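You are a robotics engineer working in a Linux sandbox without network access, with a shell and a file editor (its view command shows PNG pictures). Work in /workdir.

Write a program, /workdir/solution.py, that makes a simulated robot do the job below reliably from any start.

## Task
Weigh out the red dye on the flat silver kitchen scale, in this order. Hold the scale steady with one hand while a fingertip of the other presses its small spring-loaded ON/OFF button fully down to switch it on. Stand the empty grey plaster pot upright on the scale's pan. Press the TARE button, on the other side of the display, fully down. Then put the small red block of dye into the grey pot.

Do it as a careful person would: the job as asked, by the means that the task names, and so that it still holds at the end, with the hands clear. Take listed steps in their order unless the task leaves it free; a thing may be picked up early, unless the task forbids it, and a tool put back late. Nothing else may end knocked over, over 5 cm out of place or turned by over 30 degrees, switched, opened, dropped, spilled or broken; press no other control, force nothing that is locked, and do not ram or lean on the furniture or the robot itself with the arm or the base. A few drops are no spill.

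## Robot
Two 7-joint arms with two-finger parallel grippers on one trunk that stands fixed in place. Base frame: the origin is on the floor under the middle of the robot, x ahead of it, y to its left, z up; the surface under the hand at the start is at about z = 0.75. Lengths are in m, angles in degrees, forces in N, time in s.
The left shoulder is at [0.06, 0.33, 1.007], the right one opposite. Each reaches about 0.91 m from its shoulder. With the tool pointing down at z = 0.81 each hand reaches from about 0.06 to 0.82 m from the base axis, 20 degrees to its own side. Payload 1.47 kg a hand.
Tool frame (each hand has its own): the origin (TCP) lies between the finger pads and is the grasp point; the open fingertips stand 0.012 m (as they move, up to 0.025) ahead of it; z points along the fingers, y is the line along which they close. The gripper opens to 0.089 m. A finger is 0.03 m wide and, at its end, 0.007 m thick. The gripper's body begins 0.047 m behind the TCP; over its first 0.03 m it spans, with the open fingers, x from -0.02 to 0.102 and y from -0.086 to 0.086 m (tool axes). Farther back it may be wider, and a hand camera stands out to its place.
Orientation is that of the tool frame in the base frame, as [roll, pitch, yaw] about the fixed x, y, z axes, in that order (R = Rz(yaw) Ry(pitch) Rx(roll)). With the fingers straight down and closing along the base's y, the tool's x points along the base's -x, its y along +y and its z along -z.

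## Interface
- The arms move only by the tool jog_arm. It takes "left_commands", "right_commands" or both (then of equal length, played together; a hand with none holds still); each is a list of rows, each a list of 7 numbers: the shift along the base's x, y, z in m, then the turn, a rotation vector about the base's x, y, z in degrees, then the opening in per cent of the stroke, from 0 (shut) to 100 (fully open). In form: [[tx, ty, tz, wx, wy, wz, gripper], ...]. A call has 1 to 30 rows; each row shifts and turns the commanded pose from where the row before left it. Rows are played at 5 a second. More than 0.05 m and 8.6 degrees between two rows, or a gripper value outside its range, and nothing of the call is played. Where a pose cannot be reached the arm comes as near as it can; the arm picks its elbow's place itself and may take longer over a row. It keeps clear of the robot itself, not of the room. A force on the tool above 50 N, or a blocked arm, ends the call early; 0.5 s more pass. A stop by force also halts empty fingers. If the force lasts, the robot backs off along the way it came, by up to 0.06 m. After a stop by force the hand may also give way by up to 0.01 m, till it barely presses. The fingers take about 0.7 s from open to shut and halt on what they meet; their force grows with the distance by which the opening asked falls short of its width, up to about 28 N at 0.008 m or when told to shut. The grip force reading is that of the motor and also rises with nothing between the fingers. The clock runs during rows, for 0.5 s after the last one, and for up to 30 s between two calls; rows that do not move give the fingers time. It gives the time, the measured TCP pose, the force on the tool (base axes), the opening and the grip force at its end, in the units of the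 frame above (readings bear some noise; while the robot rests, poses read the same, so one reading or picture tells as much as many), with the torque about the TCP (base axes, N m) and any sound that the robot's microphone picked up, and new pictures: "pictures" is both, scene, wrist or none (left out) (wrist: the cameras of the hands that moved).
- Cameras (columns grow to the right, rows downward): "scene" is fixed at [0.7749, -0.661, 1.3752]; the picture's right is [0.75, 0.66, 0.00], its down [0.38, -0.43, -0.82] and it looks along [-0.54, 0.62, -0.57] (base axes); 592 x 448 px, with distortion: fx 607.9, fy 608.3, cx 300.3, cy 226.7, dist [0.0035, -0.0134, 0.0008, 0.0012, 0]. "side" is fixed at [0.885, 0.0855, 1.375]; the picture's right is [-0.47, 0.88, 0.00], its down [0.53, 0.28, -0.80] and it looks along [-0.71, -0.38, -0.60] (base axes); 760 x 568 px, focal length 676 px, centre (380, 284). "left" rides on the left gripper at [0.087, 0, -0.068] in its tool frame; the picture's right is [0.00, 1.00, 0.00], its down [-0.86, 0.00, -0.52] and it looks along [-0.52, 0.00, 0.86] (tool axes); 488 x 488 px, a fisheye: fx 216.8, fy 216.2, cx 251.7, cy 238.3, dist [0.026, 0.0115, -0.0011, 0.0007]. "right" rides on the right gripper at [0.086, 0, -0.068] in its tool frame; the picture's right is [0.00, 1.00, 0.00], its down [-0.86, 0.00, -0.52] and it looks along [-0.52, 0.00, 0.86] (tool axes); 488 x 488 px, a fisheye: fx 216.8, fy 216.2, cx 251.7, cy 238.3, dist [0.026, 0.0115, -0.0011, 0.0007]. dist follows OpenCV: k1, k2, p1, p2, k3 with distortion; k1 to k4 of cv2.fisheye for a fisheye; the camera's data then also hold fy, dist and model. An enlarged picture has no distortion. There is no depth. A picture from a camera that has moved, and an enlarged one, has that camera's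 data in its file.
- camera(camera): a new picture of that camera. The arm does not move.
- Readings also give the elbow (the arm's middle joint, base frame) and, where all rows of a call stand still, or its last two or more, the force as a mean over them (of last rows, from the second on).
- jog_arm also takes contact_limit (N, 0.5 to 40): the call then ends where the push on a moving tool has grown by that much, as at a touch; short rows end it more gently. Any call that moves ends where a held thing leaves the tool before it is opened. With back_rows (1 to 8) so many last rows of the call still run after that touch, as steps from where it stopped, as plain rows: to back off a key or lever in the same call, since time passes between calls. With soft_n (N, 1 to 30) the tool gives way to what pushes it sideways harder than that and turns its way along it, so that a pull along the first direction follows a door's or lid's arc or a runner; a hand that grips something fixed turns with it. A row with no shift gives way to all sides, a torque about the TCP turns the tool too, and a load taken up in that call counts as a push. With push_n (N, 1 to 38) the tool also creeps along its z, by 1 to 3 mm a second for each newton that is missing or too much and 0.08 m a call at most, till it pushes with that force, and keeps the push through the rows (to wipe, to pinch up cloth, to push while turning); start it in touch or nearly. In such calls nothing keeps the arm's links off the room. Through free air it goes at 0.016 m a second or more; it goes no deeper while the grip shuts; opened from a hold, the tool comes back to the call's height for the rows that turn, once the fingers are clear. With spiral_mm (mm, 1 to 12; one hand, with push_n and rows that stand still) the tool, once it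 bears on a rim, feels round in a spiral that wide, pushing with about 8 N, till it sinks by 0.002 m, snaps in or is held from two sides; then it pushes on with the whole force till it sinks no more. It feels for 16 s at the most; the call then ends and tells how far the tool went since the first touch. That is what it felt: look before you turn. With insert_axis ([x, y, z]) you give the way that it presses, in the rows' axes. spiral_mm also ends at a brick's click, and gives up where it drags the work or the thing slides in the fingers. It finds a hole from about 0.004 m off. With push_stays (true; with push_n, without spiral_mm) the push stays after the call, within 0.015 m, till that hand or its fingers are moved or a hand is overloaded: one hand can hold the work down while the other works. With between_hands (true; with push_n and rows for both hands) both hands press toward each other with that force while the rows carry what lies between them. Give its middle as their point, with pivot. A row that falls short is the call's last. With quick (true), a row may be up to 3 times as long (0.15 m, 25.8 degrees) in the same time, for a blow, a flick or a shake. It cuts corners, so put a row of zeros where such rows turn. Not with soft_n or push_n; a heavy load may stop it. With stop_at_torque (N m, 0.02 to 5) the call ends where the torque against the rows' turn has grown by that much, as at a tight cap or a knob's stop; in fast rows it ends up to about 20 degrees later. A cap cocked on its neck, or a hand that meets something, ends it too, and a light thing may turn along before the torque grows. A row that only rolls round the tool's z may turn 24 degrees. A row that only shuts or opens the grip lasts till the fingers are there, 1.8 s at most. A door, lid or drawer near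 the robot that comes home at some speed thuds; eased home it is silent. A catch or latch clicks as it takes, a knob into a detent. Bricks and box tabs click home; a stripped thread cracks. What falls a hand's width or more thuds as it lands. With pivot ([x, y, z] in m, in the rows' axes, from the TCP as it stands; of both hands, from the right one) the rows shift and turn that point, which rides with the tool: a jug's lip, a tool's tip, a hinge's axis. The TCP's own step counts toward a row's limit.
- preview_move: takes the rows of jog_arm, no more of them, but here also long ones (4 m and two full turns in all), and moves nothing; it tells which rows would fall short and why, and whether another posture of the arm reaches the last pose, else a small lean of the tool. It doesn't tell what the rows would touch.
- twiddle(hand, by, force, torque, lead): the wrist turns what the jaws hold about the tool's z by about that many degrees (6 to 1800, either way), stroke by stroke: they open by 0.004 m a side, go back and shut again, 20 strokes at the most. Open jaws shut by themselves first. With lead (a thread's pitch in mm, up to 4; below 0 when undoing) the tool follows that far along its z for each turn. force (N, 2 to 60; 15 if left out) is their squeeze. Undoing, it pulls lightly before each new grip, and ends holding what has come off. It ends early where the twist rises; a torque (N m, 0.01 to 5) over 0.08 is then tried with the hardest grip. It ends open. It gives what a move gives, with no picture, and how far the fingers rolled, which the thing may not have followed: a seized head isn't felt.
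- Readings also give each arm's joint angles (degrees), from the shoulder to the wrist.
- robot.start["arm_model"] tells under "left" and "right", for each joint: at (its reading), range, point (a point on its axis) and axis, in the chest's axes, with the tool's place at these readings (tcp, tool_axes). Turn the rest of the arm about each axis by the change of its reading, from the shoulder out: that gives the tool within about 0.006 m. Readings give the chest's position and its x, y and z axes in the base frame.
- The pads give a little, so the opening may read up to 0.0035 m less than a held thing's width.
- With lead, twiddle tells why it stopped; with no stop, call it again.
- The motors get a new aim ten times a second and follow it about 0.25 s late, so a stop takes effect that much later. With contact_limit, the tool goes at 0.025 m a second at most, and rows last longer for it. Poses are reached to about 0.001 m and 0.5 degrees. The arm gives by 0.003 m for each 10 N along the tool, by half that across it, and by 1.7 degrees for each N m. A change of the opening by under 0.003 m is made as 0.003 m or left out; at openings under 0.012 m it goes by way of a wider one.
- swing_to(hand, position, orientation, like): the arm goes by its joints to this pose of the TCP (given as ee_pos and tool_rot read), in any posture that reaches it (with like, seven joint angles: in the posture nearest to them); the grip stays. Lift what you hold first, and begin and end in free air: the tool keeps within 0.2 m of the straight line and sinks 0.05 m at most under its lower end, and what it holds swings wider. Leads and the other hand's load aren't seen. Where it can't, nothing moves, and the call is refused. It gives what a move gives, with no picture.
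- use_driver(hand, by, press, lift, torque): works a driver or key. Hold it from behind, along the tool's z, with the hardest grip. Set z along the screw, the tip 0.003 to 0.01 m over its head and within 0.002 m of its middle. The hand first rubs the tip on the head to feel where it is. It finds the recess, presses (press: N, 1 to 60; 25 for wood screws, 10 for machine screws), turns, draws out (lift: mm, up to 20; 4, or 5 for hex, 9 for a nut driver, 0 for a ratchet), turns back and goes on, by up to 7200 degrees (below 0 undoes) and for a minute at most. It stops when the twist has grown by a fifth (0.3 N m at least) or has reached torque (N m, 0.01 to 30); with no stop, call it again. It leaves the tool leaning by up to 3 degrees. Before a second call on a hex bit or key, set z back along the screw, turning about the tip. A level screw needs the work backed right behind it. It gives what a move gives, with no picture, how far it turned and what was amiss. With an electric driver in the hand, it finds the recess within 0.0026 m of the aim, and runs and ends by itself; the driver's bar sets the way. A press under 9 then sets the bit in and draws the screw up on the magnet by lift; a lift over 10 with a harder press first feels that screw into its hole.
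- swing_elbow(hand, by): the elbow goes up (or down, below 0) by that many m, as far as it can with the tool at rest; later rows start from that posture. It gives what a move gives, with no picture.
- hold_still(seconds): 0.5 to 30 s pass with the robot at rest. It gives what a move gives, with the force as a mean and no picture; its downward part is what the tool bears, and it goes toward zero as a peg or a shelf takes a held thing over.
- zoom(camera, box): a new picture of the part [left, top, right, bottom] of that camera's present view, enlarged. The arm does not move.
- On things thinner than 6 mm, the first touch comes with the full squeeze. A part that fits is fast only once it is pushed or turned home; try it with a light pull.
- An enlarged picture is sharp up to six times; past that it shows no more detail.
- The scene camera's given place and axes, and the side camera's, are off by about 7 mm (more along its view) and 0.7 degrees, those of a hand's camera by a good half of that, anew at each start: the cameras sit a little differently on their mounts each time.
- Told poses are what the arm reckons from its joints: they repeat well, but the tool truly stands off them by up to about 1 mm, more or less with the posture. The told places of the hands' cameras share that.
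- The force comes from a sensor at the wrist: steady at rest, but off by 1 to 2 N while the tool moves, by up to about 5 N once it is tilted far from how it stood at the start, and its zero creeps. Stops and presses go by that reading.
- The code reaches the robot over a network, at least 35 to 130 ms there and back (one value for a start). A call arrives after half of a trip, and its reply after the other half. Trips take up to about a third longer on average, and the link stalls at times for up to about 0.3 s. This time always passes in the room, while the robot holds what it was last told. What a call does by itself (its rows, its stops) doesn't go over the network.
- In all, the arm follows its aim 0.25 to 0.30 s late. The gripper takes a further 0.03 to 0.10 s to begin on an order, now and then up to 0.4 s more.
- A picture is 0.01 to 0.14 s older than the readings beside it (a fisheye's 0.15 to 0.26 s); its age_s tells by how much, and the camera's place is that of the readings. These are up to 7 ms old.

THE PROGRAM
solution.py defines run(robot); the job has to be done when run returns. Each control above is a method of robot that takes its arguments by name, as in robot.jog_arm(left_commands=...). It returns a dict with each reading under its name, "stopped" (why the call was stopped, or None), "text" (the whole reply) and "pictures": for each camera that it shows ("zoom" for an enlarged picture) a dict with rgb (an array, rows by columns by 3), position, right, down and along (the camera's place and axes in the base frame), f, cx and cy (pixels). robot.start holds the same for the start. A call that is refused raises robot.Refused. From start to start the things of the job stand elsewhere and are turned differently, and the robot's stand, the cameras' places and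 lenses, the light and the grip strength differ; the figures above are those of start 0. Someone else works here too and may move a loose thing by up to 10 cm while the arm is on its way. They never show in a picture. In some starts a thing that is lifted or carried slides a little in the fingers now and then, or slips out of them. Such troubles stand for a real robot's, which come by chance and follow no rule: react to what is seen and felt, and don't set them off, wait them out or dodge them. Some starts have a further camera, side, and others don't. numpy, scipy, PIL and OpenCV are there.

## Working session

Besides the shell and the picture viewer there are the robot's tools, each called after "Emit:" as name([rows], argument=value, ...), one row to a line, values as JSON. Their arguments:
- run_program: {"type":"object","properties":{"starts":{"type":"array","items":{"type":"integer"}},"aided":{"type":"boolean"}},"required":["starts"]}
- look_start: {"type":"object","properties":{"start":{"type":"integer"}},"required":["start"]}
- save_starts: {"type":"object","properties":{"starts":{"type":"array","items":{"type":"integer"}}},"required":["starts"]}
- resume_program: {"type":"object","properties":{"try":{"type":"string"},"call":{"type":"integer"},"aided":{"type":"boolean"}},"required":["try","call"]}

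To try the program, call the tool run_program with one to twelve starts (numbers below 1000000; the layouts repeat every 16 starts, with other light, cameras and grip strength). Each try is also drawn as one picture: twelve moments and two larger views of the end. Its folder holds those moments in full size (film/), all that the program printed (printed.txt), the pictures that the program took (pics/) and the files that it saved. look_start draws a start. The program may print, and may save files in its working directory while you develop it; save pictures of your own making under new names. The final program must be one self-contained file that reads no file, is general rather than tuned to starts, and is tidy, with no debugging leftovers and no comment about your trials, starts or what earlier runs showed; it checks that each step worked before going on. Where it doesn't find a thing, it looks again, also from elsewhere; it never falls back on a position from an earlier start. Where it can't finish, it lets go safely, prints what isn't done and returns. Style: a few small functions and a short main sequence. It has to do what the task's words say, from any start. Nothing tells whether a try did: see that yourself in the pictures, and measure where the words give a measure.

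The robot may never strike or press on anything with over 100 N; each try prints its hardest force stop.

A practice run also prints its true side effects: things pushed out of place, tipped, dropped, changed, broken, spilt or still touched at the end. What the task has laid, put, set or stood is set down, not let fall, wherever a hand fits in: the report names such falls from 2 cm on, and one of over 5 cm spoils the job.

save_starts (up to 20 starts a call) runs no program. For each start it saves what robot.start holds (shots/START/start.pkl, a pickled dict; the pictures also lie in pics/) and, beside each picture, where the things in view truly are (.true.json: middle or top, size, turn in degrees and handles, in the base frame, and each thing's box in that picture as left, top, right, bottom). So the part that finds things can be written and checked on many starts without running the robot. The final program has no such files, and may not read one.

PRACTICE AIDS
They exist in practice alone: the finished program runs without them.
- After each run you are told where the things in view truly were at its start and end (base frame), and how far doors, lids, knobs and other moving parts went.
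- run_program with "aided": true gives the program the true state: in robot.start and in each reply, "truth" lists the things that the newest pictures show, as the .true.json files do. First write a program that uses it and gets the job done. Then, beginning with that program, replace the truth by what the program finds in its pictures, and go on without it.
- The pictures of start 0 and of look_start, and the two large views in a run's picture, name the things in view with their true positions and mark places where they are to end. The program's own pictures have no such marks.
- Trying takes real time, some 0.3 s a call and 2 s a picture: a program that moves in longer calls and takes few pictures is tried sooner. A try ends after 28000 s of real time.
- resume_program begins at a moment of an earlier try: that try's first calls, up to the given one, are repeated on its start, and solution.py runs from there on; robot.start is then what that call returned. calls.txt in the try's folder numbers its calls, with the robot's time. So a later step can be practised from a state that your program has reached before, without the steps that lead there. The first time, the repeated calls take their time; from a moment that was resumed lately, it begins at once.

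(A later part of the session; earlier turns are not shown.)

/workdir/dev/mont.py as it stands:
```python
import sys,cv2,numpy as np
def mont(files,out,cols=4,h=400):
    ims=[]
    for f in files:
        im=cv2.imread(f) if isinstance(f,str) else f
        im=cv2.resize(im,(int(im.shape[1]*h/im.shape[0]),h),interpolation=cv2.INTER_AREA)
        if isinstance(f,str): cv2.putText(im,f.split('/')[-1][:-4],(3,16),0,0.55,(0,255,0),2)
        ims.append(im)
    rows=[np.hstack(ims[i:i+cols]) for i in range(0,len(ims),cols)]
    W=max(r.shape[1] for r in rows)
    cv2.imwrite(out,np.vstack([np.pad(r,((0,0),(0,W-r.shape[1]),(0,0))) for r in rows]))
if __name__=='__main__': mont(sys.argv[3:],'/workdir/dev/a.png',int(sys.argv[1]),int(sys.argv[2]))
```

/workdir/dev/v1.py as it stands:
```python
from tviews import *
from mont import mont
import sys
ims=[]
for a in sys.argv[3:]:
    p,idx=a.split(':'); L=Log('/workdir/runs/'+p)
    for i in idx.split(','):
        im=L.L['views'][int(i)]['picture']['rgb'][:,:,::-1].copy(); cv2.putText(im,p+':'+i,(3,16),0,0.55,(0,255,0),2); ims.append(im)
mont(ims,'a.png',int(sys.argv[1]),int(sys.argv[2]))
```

Emit:
run_program(starts=[1,2,3,5,6,7,8,9], aided=true)

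```text
start 1: the program ran to its end; ended at 175 s after 96 calls; force stops 0; side effects: none; picture: runs/009_start1/film.png
truly, at the start (base frame, m): kitchen scale middle [0.313, 0.077, 0.759], turned -76.0 degrees; scale power button middle [0.229, 0.106, 0.769], slid to -0.0 (shut 0.0, open 0.001); candle pot middle [0.32, -0.247, 0.777], turned -32.0 degrees; scale pan top [0.325, 0.08, 0.768], turned -76.0 degrees; tare button middle [0.253, 0.011, 0.769], slid to -0.0 (shut 0.0, open 0.001); block of candle dye middle [0.346, -0.085, 0.758], turned -50.0 degrees; cork middle [0.389, 0.319, 0.965], turned -36.0 degrees; cork middle [0.451, 0.314, 0.966], turned -35.0 degrees; cork middle [0.384, 0.397, 0.963], turned -1.0 degrees; oil bottle middle [0.389, 0.319, 0.856], turned -36.0 degrees; oil bottle middle [0.451, 0.314, 0.857], turned -35.0 degrees; confetti paper cup middle [0.468, -0.348, 0.784], turned -39.0 degrees; cork middle [0.47, 0.434, 0.968], turned -15.0 degrees; note spike middle [0.509, 0.202, 0.865], turned -28.0 degrees; cork middle [0.383, 0.474, 0.964], turned -16.0 degrees; oil bottle middle [0.384, 0.397, 0.855], turned -1.0 degrees
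truly, at the end (base frame, m): kitchen scale middle [0.313, 0.077, 0.759], turned -75.0 degrees; scale power button middle [0.229, 0.106, 0.769], slid to -0.0 (shut 0.0, open 0.001); candle pot middle [0.32, -0.247, 0.777], turned -32.0 degrees; scale pan top [0.325, 0.08, 0.768], turned -75.0 degrees; tare button middle [0.253, 0.011, 0.769], slid to -0.0 (shut 0.0, open 0.001); block of candle dye middle [0.346, -0.085, 0.758], turned -50.0 degrees; cork middle [0.389, 0.319, 0.965], turned -36.0 degrees; oil bottle middle [0.389, 0.319, 0.856], turned -36.0 degrees; confetti paper cup middle [0.468, -0.348, 0.784], turned -39.0 degrees; leaflet middle [0.351, -0.437, 0.75], its own corners [[0.272, -0.539, 0.75], [0.42, -0.546, 0.75], [0.43, -0.336, 0.75], [0.282, -0.329, 0.751]], 100% lying open; pliers handle middle [0.571, 0.323, 0.762], turned to -0.0 degrees (shut 0.0, open 7.0); paper mat middle [0.616, -0.529, 0.75], its own corners [[0.42, -0.658, 0.75], [0.799, -0.675, 0.75], [0.812, -0.401, 0.75], [0.432, -0.383, 0.751]], 100% lying open; pliers middle [0.611, 0.325, 0.761], turned 60.0 degrees; note spike middle [0.509, 0.202, 0.865], turned -28.0 degrees
truly, parts that move: scale power button slides from 0 (shut) to 1 (open) mm: -0 at the start, -0 to 1 on the way, -0 at the end; tare button slides from 0 (shut) to 1 (open) mm: -0 at the start, -0 to -0 on the way, -0 at the end; pliers handle turns from 0 (shut) to 7 (open) degrees: -0 at the start, -0 to -0 on the way, -0 at the end
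STEP stand the pot on the pan False
STEP stand the pot on the pan False
STEP stand the pot on the pan False
STEP stand the pot on the pan False
STEP stand the pot on the pan False
STEP stand the pot on the pan False
STEP stand the pot on the pan False
STEP stand the pot on the pan False
Not done: stand the pot on the pan, press TARE, put the dye into the pot (it failed every time).

start 2: the program ran to its end; ended at 292 s after 119 calls; force stops 0; side effects: none; picture: runs/009_start2/film.png
truly, at the start (base frame, m): kitchen scale middle [0.594, 0.186, 0.759], turned -77.0 degrees; scale power button middle [0.51, 0.217, 0.769], slid to -0.0 (shut 0.0, open 0.001); candle pot middle [0.645, -0.102, 0.777], turned 150.0 degrees; scale pan top [0.606, 0.189, 0.768], turned -77.0 degrees; tare button middle [0.532, 0.121, 0.769], slid to -0.0 (shut 0.0, open 0.001); block of candle dye middle [0.537, -0.244, 0.758], turned 166.0 degrees; cork middle [0.689, 0.369, 0.965], turned -36.0 degrees
truly, at the end (base frame, m): kitchen scale middle [0.594, 0.186, 0.759], turned -77.0 degrees; scale power button middle [0.51, 0.217, 0.769], slid to -0.0 (shut 0.0, open 0.001); candle pot middle [0.604, 0.191, 0.795], turned -160.0 degrees; scale pan top [0.606, 0.189, 0.768], turned -77.0 degrees; tare button middle [0.532, 0.121, 0.769], slid to -0.0 (shut 0.0, open 0.001); block of candle dye middle [0.604, 0.19, 0.784], turned 166.0 degrees; cork middle [0.684, 0.447, 0.963], turned -1.0 degrees; cork middle [0.683, 0.524, 0.964], turned -16.0 degrees; cork middle [0.689, 0.369, 0.965], turned -36.0 degrees; cork middle [0.751, 0.364, 0.966], turned -35.0 degrees; cork middle [0.69, 0.662, 0.963], turned -52.0 degrees; cork middle [0.77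, 0.484, 0.968], turned -15.0 degrees; oil bottle middle [0.684, 0.447, 0.855], turned -1.0 degrees; oil bottle middle [0.683, 0.524, 0.856], turned -16.0 degrees; oil bottle middle [0.689, 0.369, 0.856], turned -36.0 degrees; leaflet middle [0.651, -0.387, 0.75], its own corners [[0.572, -0.489, 0.75], [0.72, -0.496, 0.75], [0.73, -0.286, 0.75], [0.582, -0.279, 0.751]], 100% lying open
truly, parts that move: scale power button slides from 0 (shut) to 1 (open) mm: -0 at the start, -0 to 1 on the way, -0 at the end; tare button slides from 0 (shut) to 1 (open) mm: -0 at the start, -0 to 1 on the way, -0 at the end; pliers handle turns from 0 (shut) to 7 (open) degrees: -0 at the start, -0 to -0 on the way, -0 at the end
STEP stand the pot on the pan False
STEP stand the pot on the pan False
STEP stand the pot on the pan False
STEP stand the pot on the pan False

start 3: the program ran to its end; ended at 181 s after 98 calls; force stops 0; side effects: none; picture: runs/009_start3/film.png
truly, at the start (base frame, m): kitchen scale middle [0.327, 0.091, 0.759], turned 173.0 degrees; scale power button middle [0.384, 0.159, 0.769], slid to -0.0 (shut 0.0, open 0.001); candle pot middle [0.453, -0.12, 0.777], turned -93.0 degrees; scale pan top [0.326, 0.079, 0.768], turned 173.0 degrees; tare button middle [0.287, 0.171, 0.769], slid to -0.0 (shut 0.0, open 0.001); block of candle dye middle [0.213, -0.093, 0.758], turned 103.0 degrees; cork middle [0.389, 0.269, 0.965], turned -36.0 degrees; cork middle [0.451, 0.264, 0.966], turned -35.0 degrees; cork middle [0.384, 0.347, 0.963], turned -1.0 degrees; cork middle [0.47, 0.384, 0.968], turned -15.0 degrees; cork middle [0.383, 0.424, 0.964], turned -16.0 degrees; oil bottle middle [0.389, 0.269, 0.856], turned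 -36.0 degrees; oil bottle middle [0.451, 0.264, 0.857], turned -35.0 degrees; oil bottle middle [0.384, 0.347, 0.855], turned -1.0 degrees; red-taped note spike middle [0.573, -0.204, 0.866], turned -37.0 degrees; oil bottle middle [0.47, 0.384, 0.858], turned -15.0 degrees
truly, at the end (base frame, m): kitchen scale middle [0.327, 0.091, 0.759], turned 173.0 degrees; scale power button middle [0.384, 0.159, 0.769], slid to -0.0 (shut 0.0, open 0.001); candle pot middle [0.453, -0.12, 0.777], turned -93.0 degrees; scale pan top [0.326, 0.079, 0.768], turned 173.0 degrees; tare button middle [0.287, 0.171, 0.769], slid to -0.0 (shut 0.0, open 0.001); block of candle dye middle [0.213, -0.093, 0.758], turned 103.0 degrees; cork middle [0.383, 0.424, 0.964], turned -16.0 degrees; cork middle [0.47, 0.384, 0.968], turned -15.0 degrees; cork middle [0.384, 0.347, 0.963], turned -1.0 degrees; cork middle [0.39, 0.562, 0.963], turned -52.0 degrees; cork middle [0.389, 0.269, 0.965], turned -36.0 degrees; cork middle [0.451, 0.264, 0.966], turned -35.0 degrees; oil bottle middle [0.383, 0.424, 0.856], turned -16.0 degrees; oil bottle middle [0.47, 0.384, 0.858], turned -15.0 degrees; oil bottle middle [0.384, 0.347, 0.855], turned -1.0 degrees; oil bottle middle [0.39, 0.562, 0.855], turned -52.0 degrees
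truly, parts that move: scale power button slides from 0 (shut) to 1 (open) mm: -0 at the start, -0 to 0.8 on the way, -0 at the end; tare button slides from 0 (shut) to 1 (open) mm: -0 at the start, -0 to -0 on the way, -0 at the end; pliers handle turns from 0 (shut) to 7 (open) degrees: -0 at the start, -0 to -0 on the way, -0 at the end
STEP stand the pot on the pan False
STEP stand the pot on the pan False
STEP stand the pot on the pan False
STEP stand the pot on the pan False
STEP stand the pot on the pan False
STEP stand the pot on the pan False
STEP stand the pot on the pan False
STEP stand the pot on the pan False
Not done: stand the pot on the pan, press TARE, put the dye into the pot (it failed every time).

start 5: the program ran to its end; ended at 221 s after 109 calls; force stops 0; side effects: none; picture: runs/009_start5/film.png
truly, at the start (base frame, m): kitchen scale middle [0.387, 0.063, 0.759], turned -172.0 degrees; scale power button middle [0.426, 0.144, 0.769], slid to -0.0 (shut 0.0, open 0.001); candle pot middle [0.334, -0.262, 0.777], turned -66.0 degrees; scale pan top [0.389, 0.052, 0.768], turned -172.0 degrees; tare button middle [0.329, 0.131, 0.769], slid to -0.0 (shut 0.0, open 0.001); block of candle dye middle [0.282, -0.095, 0.758], turned 61.0 degrees; cork middle [0.45, 0.264, 0.966], turned -35.0 degrees; cork middle [0.389, 0.269, 0.965], turned -36.0 degrees; oil bottle middle [0.45, 0.264, 0.857], turned -35.0 degrees; cork middle [0.384, 0.347, 0.963], turned -1.0 degrees; oil bottle middle [0.389, 0.269, 0.856], turned -36.0 degrees; note spike middle [0.509, 0.152, 0.865], turned -28.0 degrees; cork middle [0.47, 0.384, 0.968], turned -15.0 degrees; oil bottle middle [0.384, 0.347, 0.855], turned -1.0 degrees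; note spike middle [0.642, 0.159, 0.865], turned -32.0 degrees; cork middle [0.383, 0.424, 0.964], turned -16.0 degrees
truly, at the end (base frame, m): kitchen scale middle [0.354, 0.116, 0.759], turned -174.0 degrees; scale power button middle [0.396, 0.195, 0.769], slid to -0.0 (shut 0.0, open 0.001); candle pot middle [0.352, 0.106, 0.795], turned -66.0 degrees; scale pan top [0.355, 0.104, 0.768], turned -174.0 degrees; tare button middle [0.298, 0.186, 0.769], slid to -0.0 (shut 0.0, open 0.001); block of candle dye middle [0.348, 0.102, 0.784], turned 62.0 degrees; cork middle [0.383, 0.424, 0.964], turned -16.0 degrees; cork middle [0.47, 0.384, 0.968], turned -15.0 degrees; cork middle [0.384, 0.347, 0.963], turned -1.0 degrees; cork middle [0.389, 0.562, 0.963], turned -52.0 degrees; cork middle [0.389, 0.269, 0.965], turned -36.0 degrees; cork middle [0.45, 0.264, 0.966], turned -35.0 degrees; oil bottle middle [0.383, 0.424, 0.856], turned -16.0 degrees; oil bottle middle [0.47, 0.384, 0.858], turned -15.0 degrees; oil bottle middle [0.384, 0.347, 0.855], turned -1.0 degrees; oil bottle middle [0.389, 0.562, 0.855], turned -52.0 degrees
truly, parts that move: scale power button slides from 0 (shut) to 1 (open) mm: -0 at the start, -0 to 0.9 on the way, -0 at the end; tare button slides from 0 (shut) to 1 (open) mm: -0 at the start, -0 to 1 on the way, -0 at the end; pliers handle turns from 0 (shut) to 7 (open) degrees: -0 at the start, -0 to -0 on the way, -0 at the end
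STEP switch the scale on False
STEP switch the scale on False
STEP put the dye into the pot False

start 6: the program ran to its end; ended at 187 s after 96 calls; force stops 0; side effects: none; picture: runs/009_start6/film.png
truly, at the start (base frame, m): kitchen scale middle [0.445, -0.012, 0.759], turned 99.0 degrees; scale power button middle [0.526, -0.049, 0.769], slid to -0.0 (shut 0.0, open 0.001); candle pot middle [0.256, -0.286, 0.777], turned 148.0 degrees; scale pan top [0.433, -0.014, 0.768], turned 99.0 degrees; tare button middle [0.511, 0.048, 0.769], slid to -0.0 (shut 0.0, open 0.001); block of candle dye middle [0.308, -0.148, 0.758], turned 79.0 degrees; cork middle [0.389, 0.269, 0.965], turned -36.0 degrees; cork middle [0.451, 0.264, 0.966], turned -35.0 degrees; confetti paper cup middle [0.468, -0.398, 0.784], turned -39.0 degrees; leaflet middle [0.351, -0.487, 0.75], its own corners [[0.272, -0.589, 0.75], [0.42, -0.596, 0.75], [0.43, -0.386, 0.75], [0.282, -0.379, 0.751]], 100% lying open; oil bottle middle [0.389, 0.269, 0.856], turned -36.0 degrees; cork middle [0.384, 0.347, 0.963], turned -1.0 degrees; oil bottle middle [0.451, 0.264, 0.857], turned -35.0 degrees; note spike middle [0.509, 0.152, 0.865], turned -28.0 degrees; paper mat middle [0.616, -0.579, 0.75], its own corners [[0.42, -0.708, 0.75], [0.799, -0.725, 0.75], [0.812, -0.451, 0.75], [0.432, -0.433, 0.751]], 100% lying open; cork middle [0.47, 0.384, 0.968], turned -15.0 degrees
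truly, at the end (base frame, m): kitchen scale middle [0.445, -0.012, 0.759], turned 99.0 degrees; scale power button middle [0.526, -0.049, 0.769], slid to -0.0 (shut 0.0, open 0.001); candle pot middle [0.256, -0.286, 0.777], turned 148.0 degrees; scale pan top [0.433, -0.014, 0.768], turned 99.0 degrees; tare button middle [0.511, 0.048, 0.769], slid to -0.0 (shut 0.0, open 0.001); block of candle dye middle [0.308, -0.148, 0.758], turned 79.0 degrees; cork middle [0.383, 0.424, 0.964], turned -16.0 degrees; cork middle [0.47, 0.384, 0.968], turned -15.0 degrees; cork middle [0.384, 0.347, 0.963], turned -1.0 degrees; cork middle [0.39, 0.562, 0.963], turned -52.0 degrees; cork middle [0.389, 0.269, 0.965], turned -36.0 degrees; cork middle [0.451, 0.264, 0.966], turned -35.0 degrees; oil bottle middle [0.383, 0.424, 0.856], turned -16.0 degrees; oil bottle middle [0.47, 0.384, 0.858], turned -15.0 degrees; oil bottle middle [0.384, 0.347, 0.855], turned -1.0 degrees; oil bottle middle [0.39, 0.562, 0.855], turned -52.0 degrees
truly, parts that move: scale power button slides from 0 (shut) to 1 (open) mm: -0 at the start, -0 to 1 on the way, -0 at the end; tare button slides from 0 (shut) to 1 (open) mm: -0 at the start, -0 to -0 on the way, -0 at the end
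STEP stand the pot on the pan False
STEP stand the pot on the pan False
STEP stand the pot on the pan False
STEP stand the pot on the pan False
STEP stand the pot on the pan False
STEP stand the pot on the pan False
STEP stand the pot on the pan False
STEP stand the pot on the pan False
Not done: stand the pot on the pan, press TARE, put the dye into the pot (it failed every time).

start 7: the program ran to its end; ended at 184 s after 93 calls; force stops 0; side effects: none; picture: runs/009_start7/film.png
truly, at the start (base frame, m): kitchen scale middle [0.349, 0.049, 0.759], turned -3.0 degrees; scale power button middle [0.297, -0.023, 0.769], slid to -0.0 (shut 0.0, open 0.001); candle pot middle [0.28, -0.309, 0.777], turned 148.0 degrees; scale pan top [0.35, 0.061, 0.768], turned -3.0 degrees; tare button middle [0.395, -0.028, 0.769], slid to -0.0 (shut 0.0, open 0.001); block of candle dye middle [0.389, -0.189, 0.758], turned -11.0 degrees; cork middle [0.389, 0.269, 0.965], turned -36.0 degrees; cork middle [0.451, 0.264, 0.966], turned -35.0 degrees; confetti paper cup middle [0.468, -0.398, 0.784], turned -39.0 degrees; red-taped note spike middle [0.573, -0.204, 0.866], turned -37.0 degrees; cork middle [0.384, 0.347, 0.963], turned -1.0 degrees; leaflet middle [0.351, -0.487, 0.75], its own corners [[0.272, -0.589, 0.75], [0.42, -0.596, 0.75], [0.43, -0.386, 0.75], [0.282, -0.379, 0.751]], 100% lying open; oil bottle middle [0.389, 0.269, 0.856], turned -36.0 degrees; oil bottle middle [0.451, 0.264, 0.857], turned -35.0 degrees; cork middle [0.47, 0.384, 0.968], turned -15.0 degrees; note spike middle [0.509, 0.152, 0.865], turned -28.0 degrees
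truly, at the end (base frame, m): kitchen scale middle [0.349, 0.049, 0.759], turned -3.0 degrees; scale power button middle [0.297, -0.023, 0.769], slid to -0.0 (shut 0.0, open 0.001); candle pot middle [0.34, 0.058, 0.795], turned 150.0 degrees; scale pan top [0.35, 0.061, 0.768], turned -3.0 degrees; tare button middle [0.395, -0.028, 0.769], slid to -0.0 (shut 0.0, open 0.001); block of candle dye middle [0.339, 0.056, 0.784], turned -22.0 degrees; cork middle [0.383, 0.424, 0.964], turned -16.0 degrees; cork middle [0.47, 0.384, 0.968], turned -15.0 degrees; cork middle [0.384, 0.347, 0.963], turned -1.0 degrees; cork middle [0.389, 0.269, 0.965], turned -36.0 degrees; cork middle [0.451, 0.264, 0.966], turned -35.0 degrees; oil bottle middle [0.383, 0.424, 0.856], turned -16.0 degrees; oil bottle middle [0.47, 0.384, 0.858], turned -15.0 degrees; oil bottle middle [0.384, 0.347, 0.855], turned -1.0 degrees; oil bottle middle [0.39, 0.562, 0.855], turned -52.0 degrees; oil bottle middle [0.389, 0.269, 0.856], turned -36.0 degrees
truly, parts that move: scale power button slides from 0 (shut) to 1 (open) mm: -0 at the start, -0 to 1 on the way, -0 at the end; tare button slides from 0 (shut) to 1 (open) mm: -0 at the start, -0 to 1 on the way, -0 at the end; pliers handle turns from 0 (shut) to 7 (open) degrees: -0 at the start, -0 to -0 on the way, -0 at the end
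STEP put the dye into the pot False

start 8: the program ran to its end; ended at 199 s after 108 calls; force stops 0; side effects: none; picture: runs/009_start8/film.png
truly, at the start (base frame, m): kitchen scale middle [0.281, -0.018, 0.759], turned 101.0 degrees; scale power button middle [0.363, -0.052, 0.769], slid to -0.0 (shut 0.0, open 0.001); candle pot middle [0.275, -0.3, 0.777], turned -121.0 degrees; scale pan top [0.269, -0.02, 0.768], turned 101.0 degrees; tare button middle [0.345, 0.044, 0.769], slid to -0.0 (shut 0.0, open 0.001); block of candle dye middle [0.237, -0.171, 0.758], turned -19.0 degrees; cork middle [0.451, 0.214, 0.966], turned -35.0 degrees; confetti paper cup middle [0.468, -0.448, 0.784], turned -39.0 degrees; cork middle [0.389, 0.219, 0.965], turned -36.0 degrees; leaflet middle [0.351, -0.537, 0.75], its own corners [[0.272, -0.639, 0.75], [0.42, -0.646, 0.75], [0.43, -0.436, 0.75], [0.282, -0.429, 0.751]], 100% lying open; oil bottle middle [0.451, 0.214, 0.857], turned -35.0 degrees; note spike middle [0.509, 0.102, 0.865], turned -28.0 degrees; cork middle [0.384, 0.297, 0.963], turned -1.0 degrees; red-taped note spike middle [0.573, -0.254, 0.866], turned -37.0 degrees; oil bottle middle [0.389, 0.219, 0.856], turned -36.0 degrees; cork middle [0.47, 0.334, 0.968], turned -15.0 degrees
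truly, at the end (base frame, m): kitchen scale middle [0.281, -0.018, 0.759], turned 101.0 degrees; scale power button middle [0.363, -0.052, 0.769], slid to -0.0 (shut 0.0, open 0.001); candle pot middle [0.264, -0.022, 0.795], turned -123.0 degrees; scale pan top [0.269, -0.02, 0.768], turned 101.0 degrees; tare button middle [0.345, 0.044, 0.769], slid to -0.0 (shut 0.0, open 0.001); block of candle dye middle [0.266, -0.023, 0.784], turned -20.0 degrees; cork middle [0.383, 0.374, 0.964], turned -16.0 degrees; cork middle [0.384, 0.297, 0.963], turned -1.0 degrees; cork middle [0.389, 0.219, 0.965], turned -36.0 degrees; cork middle [0.451, 0.214, 0.966], turned -35.0 degrees; oil bottle middle [0.39, 0.512, 0.855], turned -52.0 degrees; oil bottle middle [0.383, 0.374, 0.856], turned -16.0 degrees; oil bottle middle [0.47, 0.334, 0.858], turned -15.0 degrees; oil bottle middle [0.384, 0.297, 0.855], turned -1.0 degrees; confetti paper cup middle [0.468, -0.448, 0.784], turned -39.0 degrees; oil bottle middle [0.389, 0.219, 0.856], turned -36.0 degrees
truly, parts that move: scale power button slides from 0 (shut) to 1 (open) mm: -0 at the start, -0 to 1 on the way, -0 at the end; tare button slides from 0 (shut) to 1 (open) mm: -0 at the start, -0 to 1 on the way, -0 at the end; pliers handle turns from 0 (shut) to 7 (open) degrees: -0 at the start, -0 to -0 on the way, -0 at the end
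STEP stand the pot on the pan False
STEP stand the pot on the pan False
STEP stand the pot on the pan False

start 9: the program ran to its end; ended at 164 s after 88 calls; force stops 0; side effects: none; picture: runs/009_start9/film.png
truly, at the start (base frame, m): kitchen scale middle [0.387, 0.063, 0.759], turned -172.0 degrees; scale power button middle [0.426, 0.144, 0.769], slid to -0.0 (shut 0.0, open 0.001); candle pot middle [0.303, -0.303, 0.777], turned 13.0 degrees; scale pan top [0.389, 0.051, 0.768], turned -172.0 degrees; tare button middle [0.329, 0.131, 0.769], slid to -0.0 (shut 0.0, open 0.001); block of candle dye middle [0.423, -0.11, 0.758], turned 89.0 degrees; cork middle [0.389, 0.269, 0.965], turned -36.0 degrees; cork middle [0.451, 0.264, 0.966], turned -35.0 degrees; confetti paper cup middle [0.468, -0.398, 0.784], turned -39.0 degrees; cork middle [0.384, 0.347, 0.963], turned -1.0 degrees; red-taped note spike middle [0.573, -0.204, 0.866], turned -37.0 degrees; cork middle [0.47, 0.384, 0.968], turned -15.0 degrees; oil bottle middle [0.389, 0.269, 0.856], turned -36.0 degrees; oil bottle middle [0.451, 0.264, 0.857], turned -35.0 degrees; cork middle [0.383, 0.424, 0.964], turned -16.0 degrees; leaflet middle [0.351, -0.487, 0.75], its own corners [[0.272, -0.589, 0.75], [0.42, -0.596, 0.75], [0.43, -0.386, 0.75], [0.282, -0.379, 0.751]], 100% lying open
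truly, at the end (base frame, m): kitchen scale middle [0.387, 0.063, 0.759], turned -172.0 degrees; scale power button middle [0.426, 0.144, 0.769], slid to -0.0 (shut 0.0, open 0.001); candle pot middle [0.394, 0.052, 0.795], turned 19.0 degrees; scale pan top [0.389, 0.051, 0.768], turned -172.0 degrees; tare button middle [0.329, 0.131, 0.769], slid to -0.0 (shut 0.0, open 0.001); block of candle dye middle [0.398, 0.046, 0.784], turned 91.0 degrees; cork middle [0.383, 0.424, 0.964], turned -16.0 degrees; cork middle [0.47, 0.384, 0.968], turned -15.0 degrees; cork middle [0.384, 0.347, 0.963], turned -1.0 degrees; cork middle [0.39, 0.562, 0.963], turned -52.0 degrees; cork middle [0.389, 0.269, 0.965], turned -36.0 degrees; cork middle [0.451, 0.264, 0.966], turned -35.0 degrees; oil bottle middle [0.383, 0.424, 0.856], turned -16.0 degrees; oil bottle middle [0.47, 0.384, 0.858], turned -15.0 degrees; oil bottle middle [0.384, 0.347, 0.855], turned -1.0 degrees; oil bottle middle [0.39, 0.562, 0.855], turned -52.0 degrees
truly, parts that move: scale power button slides from 0 (shut) to 1 (open) mm: -0 at the start, -0 to 0.8 on the way, -0 at the end; tare button slides from 0 (shut) to 1 (open) mm: -0 at the start, -0 to 1 on the way, -0 at the end; pliers handle turns from 0 (shut) to 7 (open) degrees: -0 at the start, -0 to -0 on the way, -0 at the end
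```

```bash
cd /workdir/runs; for s in 1 2 3 5 6 7 8 9; do echo == $s; grep -E "PLAN (hold|press|tare)|push<|DISPLAY" 009_start$s/log.txt | cut -c1-175; done; grep -E "FOUND pot" 009_start1/log.txt | head -4;  grep -E "FOUND pot" 009_start3/log.txt | head -4; grep -E "FOUND pot" 009_start6/log.txt | head -4
```

```text
== 1
PLAN hold right cost 0.12 lean 0 tcp [0.4285 0.0475 0.7885] q [46, 25, 0, 115, 0, 40, 16] 
PLAN press left cost 0.08 lean 0 tcp [0.2304 0.1045 0.7945] q [53, -15, 0, 166, 0, 29, 53] (7.7s)
    57.1 push<_p<push_at r [0.4317, 0.0474, 0.7873] F [-1.5, -0.8, 6.9] w 0.0 [44, 26, 1, 115, 0, 39, 16]   otherF [0.0, -0.1, -0.1] 
    70.0 push<_p<push_at l [0.23, 0.1058, 0.7927] F [-1.8, 2.9, 8.7] w 0.0 [49, -15, 4, 167, 2, 28, 51] HEARD click  otherF [-1.4, -0.6, 7.0] 
DISPLAY 19 right 0.0236 fit 1.06
== 2
PLAN hold right cost 2.46 lean 24 tcp [0.685  0.1574 0.7897] q [37, 65, 0, 55, 5, 37, 94] 
PLAN press left cost 0.01 lean 0 tcp [0.5104 0.2185 0.7945] q [14, 15, 0, 130, 0, 35, 44] (9.5s)
    61.3 push<_p<push_at r [0.689, 0.1547, 0.7887] F [-1.3, -1.7, 6.9] w 0.0 [38, 65, -1, 55, 5, 36, 95]   otherF [0.0, 0.0, 0.0] 
    74.8 push<_p<push_at l [0.5085, 0.2167, 0.7928] F [-2.9, 0.8, 6.4] w 0.0 [12, 15, 2, 130, -1, 35, 45] HEARD click  otherF [-0.7, -1.2, 6.4] 
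DISPLAY 19 right 0.0236 fit 0.77
PLAN tare left cost 0.07 lean 0 tcp [0.5294 0.12   0.7945] q [24, 23, 0, 118, 0, 39, 54] (3.0s)
    246.7 push<_p<push_at l [0.5331, 0.1184, 0.793] F [-1.1, 0.2, 6.1] w 0.0 [23, 24, 1, 117, -1, 39, 55] HEARD click  otherF [-0.2, 0.6, -0.2] 
DISPLAY 44 left 0.0236 fit 0.80
== 3
PLAN hold right cost 0.00 lean 0 tcp [0.2556 0.0007 0.7885] q [59, 4, 0, 147, 0, 29, 59] 
PLAN press left cost 0.50 lean 12 tcp [0.3738 0.1638 0.7964] q [32, 2, 0, 146, -16, 40, 15] (8.7s)
    58.2 push<_p<push_at r [0.2545, 0.0026, 0.7885] F [-1.9, -3.0, 8.0] w 0.0 [56, 4, 4, 147, 0, 29, 59]   otherF [0.9, -0.1, 0.2] 
    70.6 push<_p<push_at l [0.3771, 0.1665, 0.7945] F [-2.8, -0.7, 6.7] w 0.0 [31, 2, 0, 147, -16, 38, 14] HEARD click  otherF [-2.0, -3.0, 7.9] 
DISPLAY 19 right 0.0236 fit 0.89
== 5
PLAN hold right cost 0.00 lean 0 tcp [ 0.3501 -0.0355  0.7885] q [45, 8, 0, 141, 0, 31, 45] 
PLAN press left cost 0.81 lean 12 tcp [0.4371 0.1394 0.7959] q [30, 8, 0, 141, -23, 30, 20] (9.3s)
    56.8 push<_p<push_at r [0.3542, -0.0386, 0.7738] F [-2.4, -2.8, 10.0] w 0.0 [41, 11, 4, 141, -1, 29, 45]   otherF [-0.4, -0.3, -0.1] 
PLAN hold right cost 0.00 lean 0 tcp [ 0.3542 -0.0393  0.7885] q [45, 8, 0, 141, 0, 31, 45] 
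PLAN press left cost 0.82 lean 12 tcp [0.4372 0.137  0.7959] q [30, 8, 0, 140, -23, 31, 20] (7.7s)
PLAN hold right cost 0.40 lean 12 tcp [0.3176 0.0132 0.7907] q [55, 8, 0, 142, -24, 24, 77] 
PLAN press left cost 3.13 lean 24 tcp [0.3964 0.1872 0.7948] q [33, 8, 0, 139, -27, 50, -127] (6.2s)
    95.5 push<_p<push_at r [0.3164, 0.0132, 0.7899] F [-1.8, -3.1, 7.3] w 0.0 [50, 8, 5, 142, -25, 25, 78]   otherF [0.1, -0.2, 0.3] 
    111.1 push<_p<push_at l [0.395, 0.1931, 0.7924] F [-2.3, -1.6, 8.3] w 0.0 [28, 8, 4, 140, -28, 49, -127] HEARD click  otherF [-1.5, -2.9, 7.1] 
DISPLAY 22 right 0.0236 fit 0.85
PLAN tare right cost 0.38 lean 0 tcp [0.2975 0.1845 0.7945] q [65, 31, 0, 105, 0, 44, 125] (2.6s)
    168.5 push<_p<push_at r [0.2992, 0.1861, 0.7918] F [-0.1, -1.8, 6.6] w 0.0 [64, 32, 1, 104, -1, 45, 126] HEARD click  otherF [-0.1, -0.1, 0.3] 
DISPLAY 31 right 0.0236 fit 0.85
== 6
PLAN hold left cost 0.01 lean 0 tcp [0.335  0.0181 0.7885] q [49, 9, 0, 140, 0, 31, 79] 
PLAN press right cost 0.14 lean 0 tcp [ 0.5274 -0.0548  0.7945] q [30, 27, 0, 111, 0, 42, 60] (8.0s)
    61.0 push<_p<push_at l [0.3335, 0.0303, 0.7886] F [-2.6, 2.4, 8.1] w 0.0 [44, 7, 4, 142, -1, 31, 77]   otherF [0.1, 0.3, 0.2] 
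    75.5 push<_p<push_at r [0.5253, -0.0522, 0.7927] F [-2.2, -1.5, 6.3] w 0.0 [30, 27, 1, 111, -1, 42, 63] HEARD click  otherF [-2.4, 2.0, 7.6] 
DISPLAY 19 left 0.023200000000000002 fit 1.10
== 7
PLAN hold left cost 0.01 lean 0 tcp [0.3037 0.1463 0.7885] q [37, -9, 0, 162, 0, 27, 37] 
PLAN press right cost 0.00 lean 0 tcp [ 0.2982 -0.0223  0.7945] q [52, 4, 0, 146, 0, 31, 52] (7.7s)
    60.0 push<_p<push_at l [0.301, 0.1422, 0.7893] F [-1.5, 0.4, 7.7] w 0.0 [34, -10, 4, 162, 2, 27, 36]   otherF [0.1, 0.3, 0.1] 
    73.2 push<_p<push_at r [0.2944, -0.025, 0.7928] F [-1.7, -2.5, 7.9] w 0.0 [48, 3, 4, 146, 0, 30, 53] HEARD click  otherF [-1.5, 1.0, 7.6] 
DISPLAY 19 left 0.0236 fit 0.96
PLAN tare right cost 0.01 lean 0 tcp [ 0.39   -0.026   0.7945] q [43, 13, 0, 133, 0, 34, 103] (2.1s)
    131.8 push<_p<push_at r [0.3931, -0.0265, 0.7927] F [-2.3, -1.9, 7.2] w 0.0 [41, 13, 1, 133, 0, 34, 103] HEARD click  otherF [0.0, -0.2, 0.0] 
DISPLAY 28 right 0.0236 fit 0.85
== 8
PLAN hold left cost 0.02 lean 0 tcp [ 0.1839 -0.028   0.7885] q [71, 3, 0, 148, 0, 29, 11] 
PLAN press right cost 0.00 lean 0 tcp [ 0.3645 -0.0534  0.7945] q [42, 7, 0, 141, 0, 32, 42] (9.4s)
    57.2 push<_p<push_at l [0.1794, -0.0301, 0.7877] F [-1.6, 3.8, 7.9] w 0.0 [66, 3, 6, 148, 0, 28, 13]   otherF [0.2, -0.2, 0.0] 
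    71.7 push<_p<push_at r [0.3624, -0.0516, 0.7929] F [-1.7, -0.9, 5.7] w 0.0 [39, 7, 3, 141, 0, 31, 43] HEARD click  otherF [-1.5, 3.6, 8.0] 
DISPLAY 19 left 0.0 fit 0.84
DISPLAY 21 scene 0.0376 fit 0.98
PLAN tare left cost 0.00 lean 0 tcp [0.3413 0.0443 0.7945] q [45, 6, 0, 143, 0, 31, 45] (1.5s)
    161.8 push<_p<push_at l [0.3456, 0.0464, 0.7928] F [-2.2, 2.2, 7.5] w 0.0 [42, 6, 3, 143, -1, 31, 43] HEARD click  otherF [0.0, 0.0, -0.1] 
DISPLAY 39 left 0.0236 fit 0.76
== 9
PLAN hold right cost 0.00 lean 0 tcp [ 0.3531 -0.04    0.7885] q [45, 8, 0, 141, 0, 31, 45] 
PLAN press left cost 0.58 lean 12 tcp [0.4401 0.1349 0.7959] q [30, 9, 0, 140, -23, 31, 20] (7.4s)
    59.0 push<_p<push_at r [0.3523, -0.0373, 0.7887] F [-2.2, -2.7, 7.6] w 0.0 [41, 8, 4, 141, -1, 31, 45]   otherF [-0.2, 0.4, -0.2] 
    73.3 push<_p<push_at l [0.438, 0.1408, 0.7932] F [-4.1, -0.1, 7.6] w 0.0 [28, 8, 1, 140, -24, 31, 21] HEARD click  otherF [-2.2, -2.3, 7.5] 
DISPLAY 19 right 0.0236 fit 0.89
PLAN tare left cost 0.01 lean 0 tcp [0.3296 0.13   0.7945] q [37, -5, 0, 156, 0, 29, 67] (1.7s)
    128.8 push<_p<push_at l [0.3277, 0.1297, 0.7923] F [-2.7, 2.0, 8.2] w 0.0 [36, -5, 1, 156, 0, 28, 66] HEARD click  otherF [-0.1, 0.0, -0.1] 
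DISPLAY 32 left 0.024 fit 0.81
FOUND pot [4, 5, 6, 7, 8, 9, 10, 11, 12, 13] [ 0.322 -0.248  0.804] 0 score 0.79 err [ 2. -1.  0.] yaw 0 (2.5s)
FOUND pot [20] [ 0.323 -0.245  0.804] 0 score 0.96 err [3. 2. 0.] yaw 0 (0.1s)
FOUND pot [21] [ 0.324 -0.245  0.804] 0 score 0.52 err [4. 2. 0.] yaw 0 (0.1s)
FOUND pot [22] [ 0.324 -0.246  0.804] 0 score 1.05 err [4. 1. 0.] yaw 0 (0.1s)
FOUND pot [4, 5, 6, 7, 8, 9, 10, 11, 12, 13] [ 0.448 -0.125  0.804] 0 score 0.83 err [-5. -5.  0.] yaw 0 (2.0s)
FOUND pot [20] [ 0.454 -0.121  0.804] 0 score 0.88 err [ 1. -1.  0.] yaw 0 (0.1s)
FOUND pot [21] [ 0.451 -0.13   0.804] 0 score 0.49 err [ -2. -10.   0.] yaw 0 (0.1s)
FOUND pot [22] [ 0.455 -0.121  0.804] 0 score 1.04 err [ 2. -1.  0.] yaw 0 (0.1s)
FOUND pot [4, 5, 6, 7, 8, 9, 10, 11, 12, 13] [ 0.256 -0.288  0.804] 0 score 0.70 err [ 0. -2.  0.] yaw 0 (2.4s)
FOUND pot [20] [ 0.256 -0.286  0.804] 0 score 0.93 err [ 0. -0.  0.] yaw 0 (0.1s)
FOUND pot [21] [ 0.261 -0.278  0.804] 0 score 0.42 err [5. 8. 0.] yaw 0 (0.1s)
FOUND pot [22] [ 0.254 -0.285  0.804] 0 score 1.09 err [-2.  1.  0.] yaw 0 (0.1s)
```

```bash
cd /workdir/runs; for s in 5 7; do echo == $s; sed -n '/PLAN pick block/,$p' 009_start$s/log.txt | grep -v -E "swing|come_above" | cut -c1-170 | head -32; done; cd ../dev; python3 v1.py 3 400 009_start1:21 009_start3:21 009_start6:21 009_start8:19,21 009_start3:17
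```

```text
== 5
PLAN pick block left cost 2.70 lean 15 tcp [ 0.2832 -0.0891  0.781 ] q [60, 16, 0, 133, 31, 25, 96] (0.6s)
FOUND block [32] [ 0.2807 -0.0923  0.766 ] 61 score 0.89 err [-1.3  2.7  0. ] yaw 0 (1.0s)
    184.3 glide<pick_up<add_dye l [0.2838, -0.0863, 0.8313] F [0.5, -0.2, -0.3] w 0.0521 [56, 9, 2, 133, 25, 33, 99]    
    187.1 glide<feel<pick_up l [0.2842, -0.0868, 0.7809] F [0.3, 0.1, -0.3] w 0.0521 [55, 16, 4, 133, 29, 26, 94]    
FOUND block [33] [ 0.2834 -0.0883  0.766 ] 62 score 0.32 err [1.4 6.7 0. ] yaw 1 (0.7s)
    190.7 glide<withdraw<pick_up l [0.2841, -0.0863, 1.0693] F [0.4, -0.3, -0.1] w 0.0521 [53, -7, 2, 111, 14, 70, 113]    
FOUND block [34] [ 0.2793 -0.0938  0.766 ] 61 score 0.90 err [-2.7  1.2  0. ] yaw -0 (0.6s)
STEP put the dye into the pot False
PLAN pick block left cost 2.46 lean 15 tcp [ 0.2824 -0.0883  0.781 ] q [60, 16, 0, 133, 30, 26, 93] (0.8s)
FOUND block [35] [ 0.2811 -0.0916  0.766 ] 62 score 0.88 err [-0.9  3.4  0. ] yaw 1 (0.8s)
    197.3 glide<pick_up<add_dye l [0.284, -0.0858, 0.8307] F [0.2, 0.1, -0.1] w 0.0521 [58, 9, 0, 134, 25, 32, 100]    
    199.9 glide<feel<pick_up l [0.2838, -0.0855, 0.7808] F [0.3, 0.0, 0.0] w 0.0521 [57, 16, 2, 134, 30, 25, 94]    
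FOUND block [36] [ 0.2836 -0.0876  0.766 ] 61 score 0.36 err [1.6 7.4 0. ] yaw 0 (0.7s)
    202.1 grip<pick_up<add_dye l [0.2837, -0.0855, 0.7811] F [0.3, 0.0, 0.1] w 0.0279 [57, 16, 2, 134, 30, 25, 94]    
    204.0 glide<carry_over<add_dye l [0.2846, -0.0859, 0.8238] F [0.4, -0.2, -0.3] w 0.0279 [58, 10, 0, 133, 25, 32, 99]    
    207.4 glide<carry_over<add_dye l [0.3496, 0.0993, 0.8776] F [0.1, -0.4, 0.1] w 0.0279 [46, -12, -7, 145, -2, 46, 102]    
FOUND pot [37] [0.3522 0.1091 0.822 ] 0 score 0.74 err [0.2 3.1 0. ] yaw 0 (0.1s)
    208.4 glide<carry_over<add_dye l [0.3483, 0.1046, 0.8773] F [0.2, -0.1, 0.2] w 0.0279 [46, -12, -8, 146, -2, 46, 101]    
    211.0 glide<feel<set_down l [0.3484, 0.1033, 0.8292] F [0.1, -0.2, 0.3] w 0.0279 [45, -6, -7, 149, -1, 37, 100]    
    213.8 glide<feel<set_down l [0.3489, 0.103, 0.8135] F [0.3, 0.0, 1.0] w 0.0279 [45, -3, -7, 149, 0, 34, 100]  STOP row 11 (left hand): the force on the tool changed b
    214.9 grip<set_down<add_dye l [0.3489, 0.1029, 0.8135] F [0.2, -0.2, 0.5] w 0.0359 [45, -3, -7, 149, -1, 34, 100]    
    216.4 glide<rise<set_down l [0.3483, 0.1038, 0.8634] F [0.2, -0.3, 0.2] w 0.0359 [44, -11, -6, 147, -2, 44, 101]    
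    218.7 glide<withdraw<set_down l [0.3484, 0.1032, 1.0702] F [0.5, -0.2, 0.2] w 0.0359 [44, -22, -5, 122, -2, 80, 101]    
FOUND pot [38] [0.3502 0.1081 0.822 ] 0 score 1.23 err [-1.8  2.1  0. ] yaw 0 (0.1s)
RED 39 0.0008349999999999999
STEP put the dye into the pot True
== 7
PLAN pick block right cost 0.04 lean 0 tcp [ 0.3951 -0.1865  0.7785] q [23, 3, 0, 151, 0, 27, 33] (0.5s)
FOUND block [29] [ 0.3873 -0.1898  0.766 ] 169 score 0.93 err [-1.7 -0.8  0. ] yaw -0 (0.9s)
    143.8 glide<pick_up<add_dye r [0.388, -0.1902, 0.8287] F [0.1, 0.5, 0.3] w 0.0515 [21, -8, 2, 151, 0, 36, 34]    
    146.7 glide<feel<pick_up r [0.3866, -0.1899, 0.7783] F [0.2, 0.4, 0.2] w 0.0515 [21, 1, 2, 153, 0, 26, 35]    
FOUND block [30] [ 0.4077 -0.2457  0.766 ] 158 score 0.89 err [-0.3  1.3  0. ] yaw 0 (0.6s)
    150.4 glide<withdraw<pick_up r [0.3864, -0.1901, 1.0693] F [0.2, 0.3, 0.1] w 0.0515 [22, -24, 1, 124, 0, 80, 34]    
FOUND block [31] [ 0.4031 -0.2482  0.766 ] 159 score 0.93 err [-4.9 -1.2  0. ] yaw 1 (0.6s)
STEP put the dye into the pot False
PLAN pick block right cost 0.00 lean 0 tcp [ 0.4031 -0.2482  0.7785] q [13, 1, 0, 153, 0, 26, 35] (0.9s)
FOUND block [32] [ 0.406  -0.2482  0.766 ] 158 score 0.91 err [-2.  -1.2  0. ] yaw -0 (0.8s)
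    157.6 glide<pick_up<add_dye r [0.4054, -0.2484, 0.829] F [0.2, 0.3, 0.3] w 0.0515 [13, -8, 0, 151, 0, 36, 35]    
    160.5 glide<feel<pick_up r [0.4064, -0.2481, 0.7775] F [0.0, 0.2, 0.2] w 0.0515 [13, 2, 0, 152, 0, 26, 35]    
FOUND block [33] [ 0.4091 -0.248   0.766 ] 157 score 0.86 err [ 1.1 -1.   0. ] yaw -1 (0.6s)
    162.7 grip<pick_up<add_dye r [0.4066, -0.2481, 0.7778] F [0.2, 0.4, 0.2] w 0.028 [13, 2, 0, 153, 0, 26, 35]    
    164.7 glide<carry_over<add_dye r [0.406, -0.2481, 0.8214] F [0.1, 0.3, -0.5] w 0.028 [13, -6, 1, 152, 0, 35, 35]    
    169.2 glide<carry_over<add_dye r [0.3354, 0.06, 0.8738] F [0.3, 0.3, -0.2] w 0.028 [33, 9, 22, 123, -5, 49, 80]    
FOUND pot [34] [0.3418 0.0574 0.822 ] 0 score 0.70 err [ 0.8 -1.6  0. ] yaw 0 (0.1s)
    170.3 glide<carry_over<add_dye r [0.3391, 0.0578, 0.8751] F [-0.2, 0.2, 0.2] w 0.028 [33, 9, 22, 123, -5, 49, 80]    
    173.0 glide<feel<set_down r [0.339, 0.0574, 0.8266] F [0.0, 0.3, 0.0] w 0.028 [33, 14, 21, 126, -8, 42, 82]    
    176.3 glide<feel<set_down r [0.3392, 0.0574, 0.8044] F [0.2, 0.3, 0.7] w 0.028 [34, 17, 20, 126, -10, 38, 84]  STOP row 13 (right hand): the force on the tool changed
    177.8 grip<set_down<add_dye r [0.3393, 0.0575, 0.8045] F [0.3, 0.6, 0.4] w 0.036 [34, 17, 20, 126, -10, 38, 84]    
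    179.3 glide<rise<set_down r [0.3393, 0.0577, 0.8545] F [0.0, 0.2, 0.1] w 0.036 [33, 11, 22, 124, -6, 46, 81]    
    181.7 glide<withdraw<set_down r [0.3395, 0.0575, 1.0694] F [-0.1, 0.2, 0.0] w 0.036 [32, 0, 22, 100, 0, 80, 76]    
FOUND pot [35] [0.3358 0.0574 0.822 ] 0 score 1.19 err [-4.2 -0.6  0. ] yaw 0 (0.1s)
RED 36 0.000888
STEP put the dye into the pot True
```

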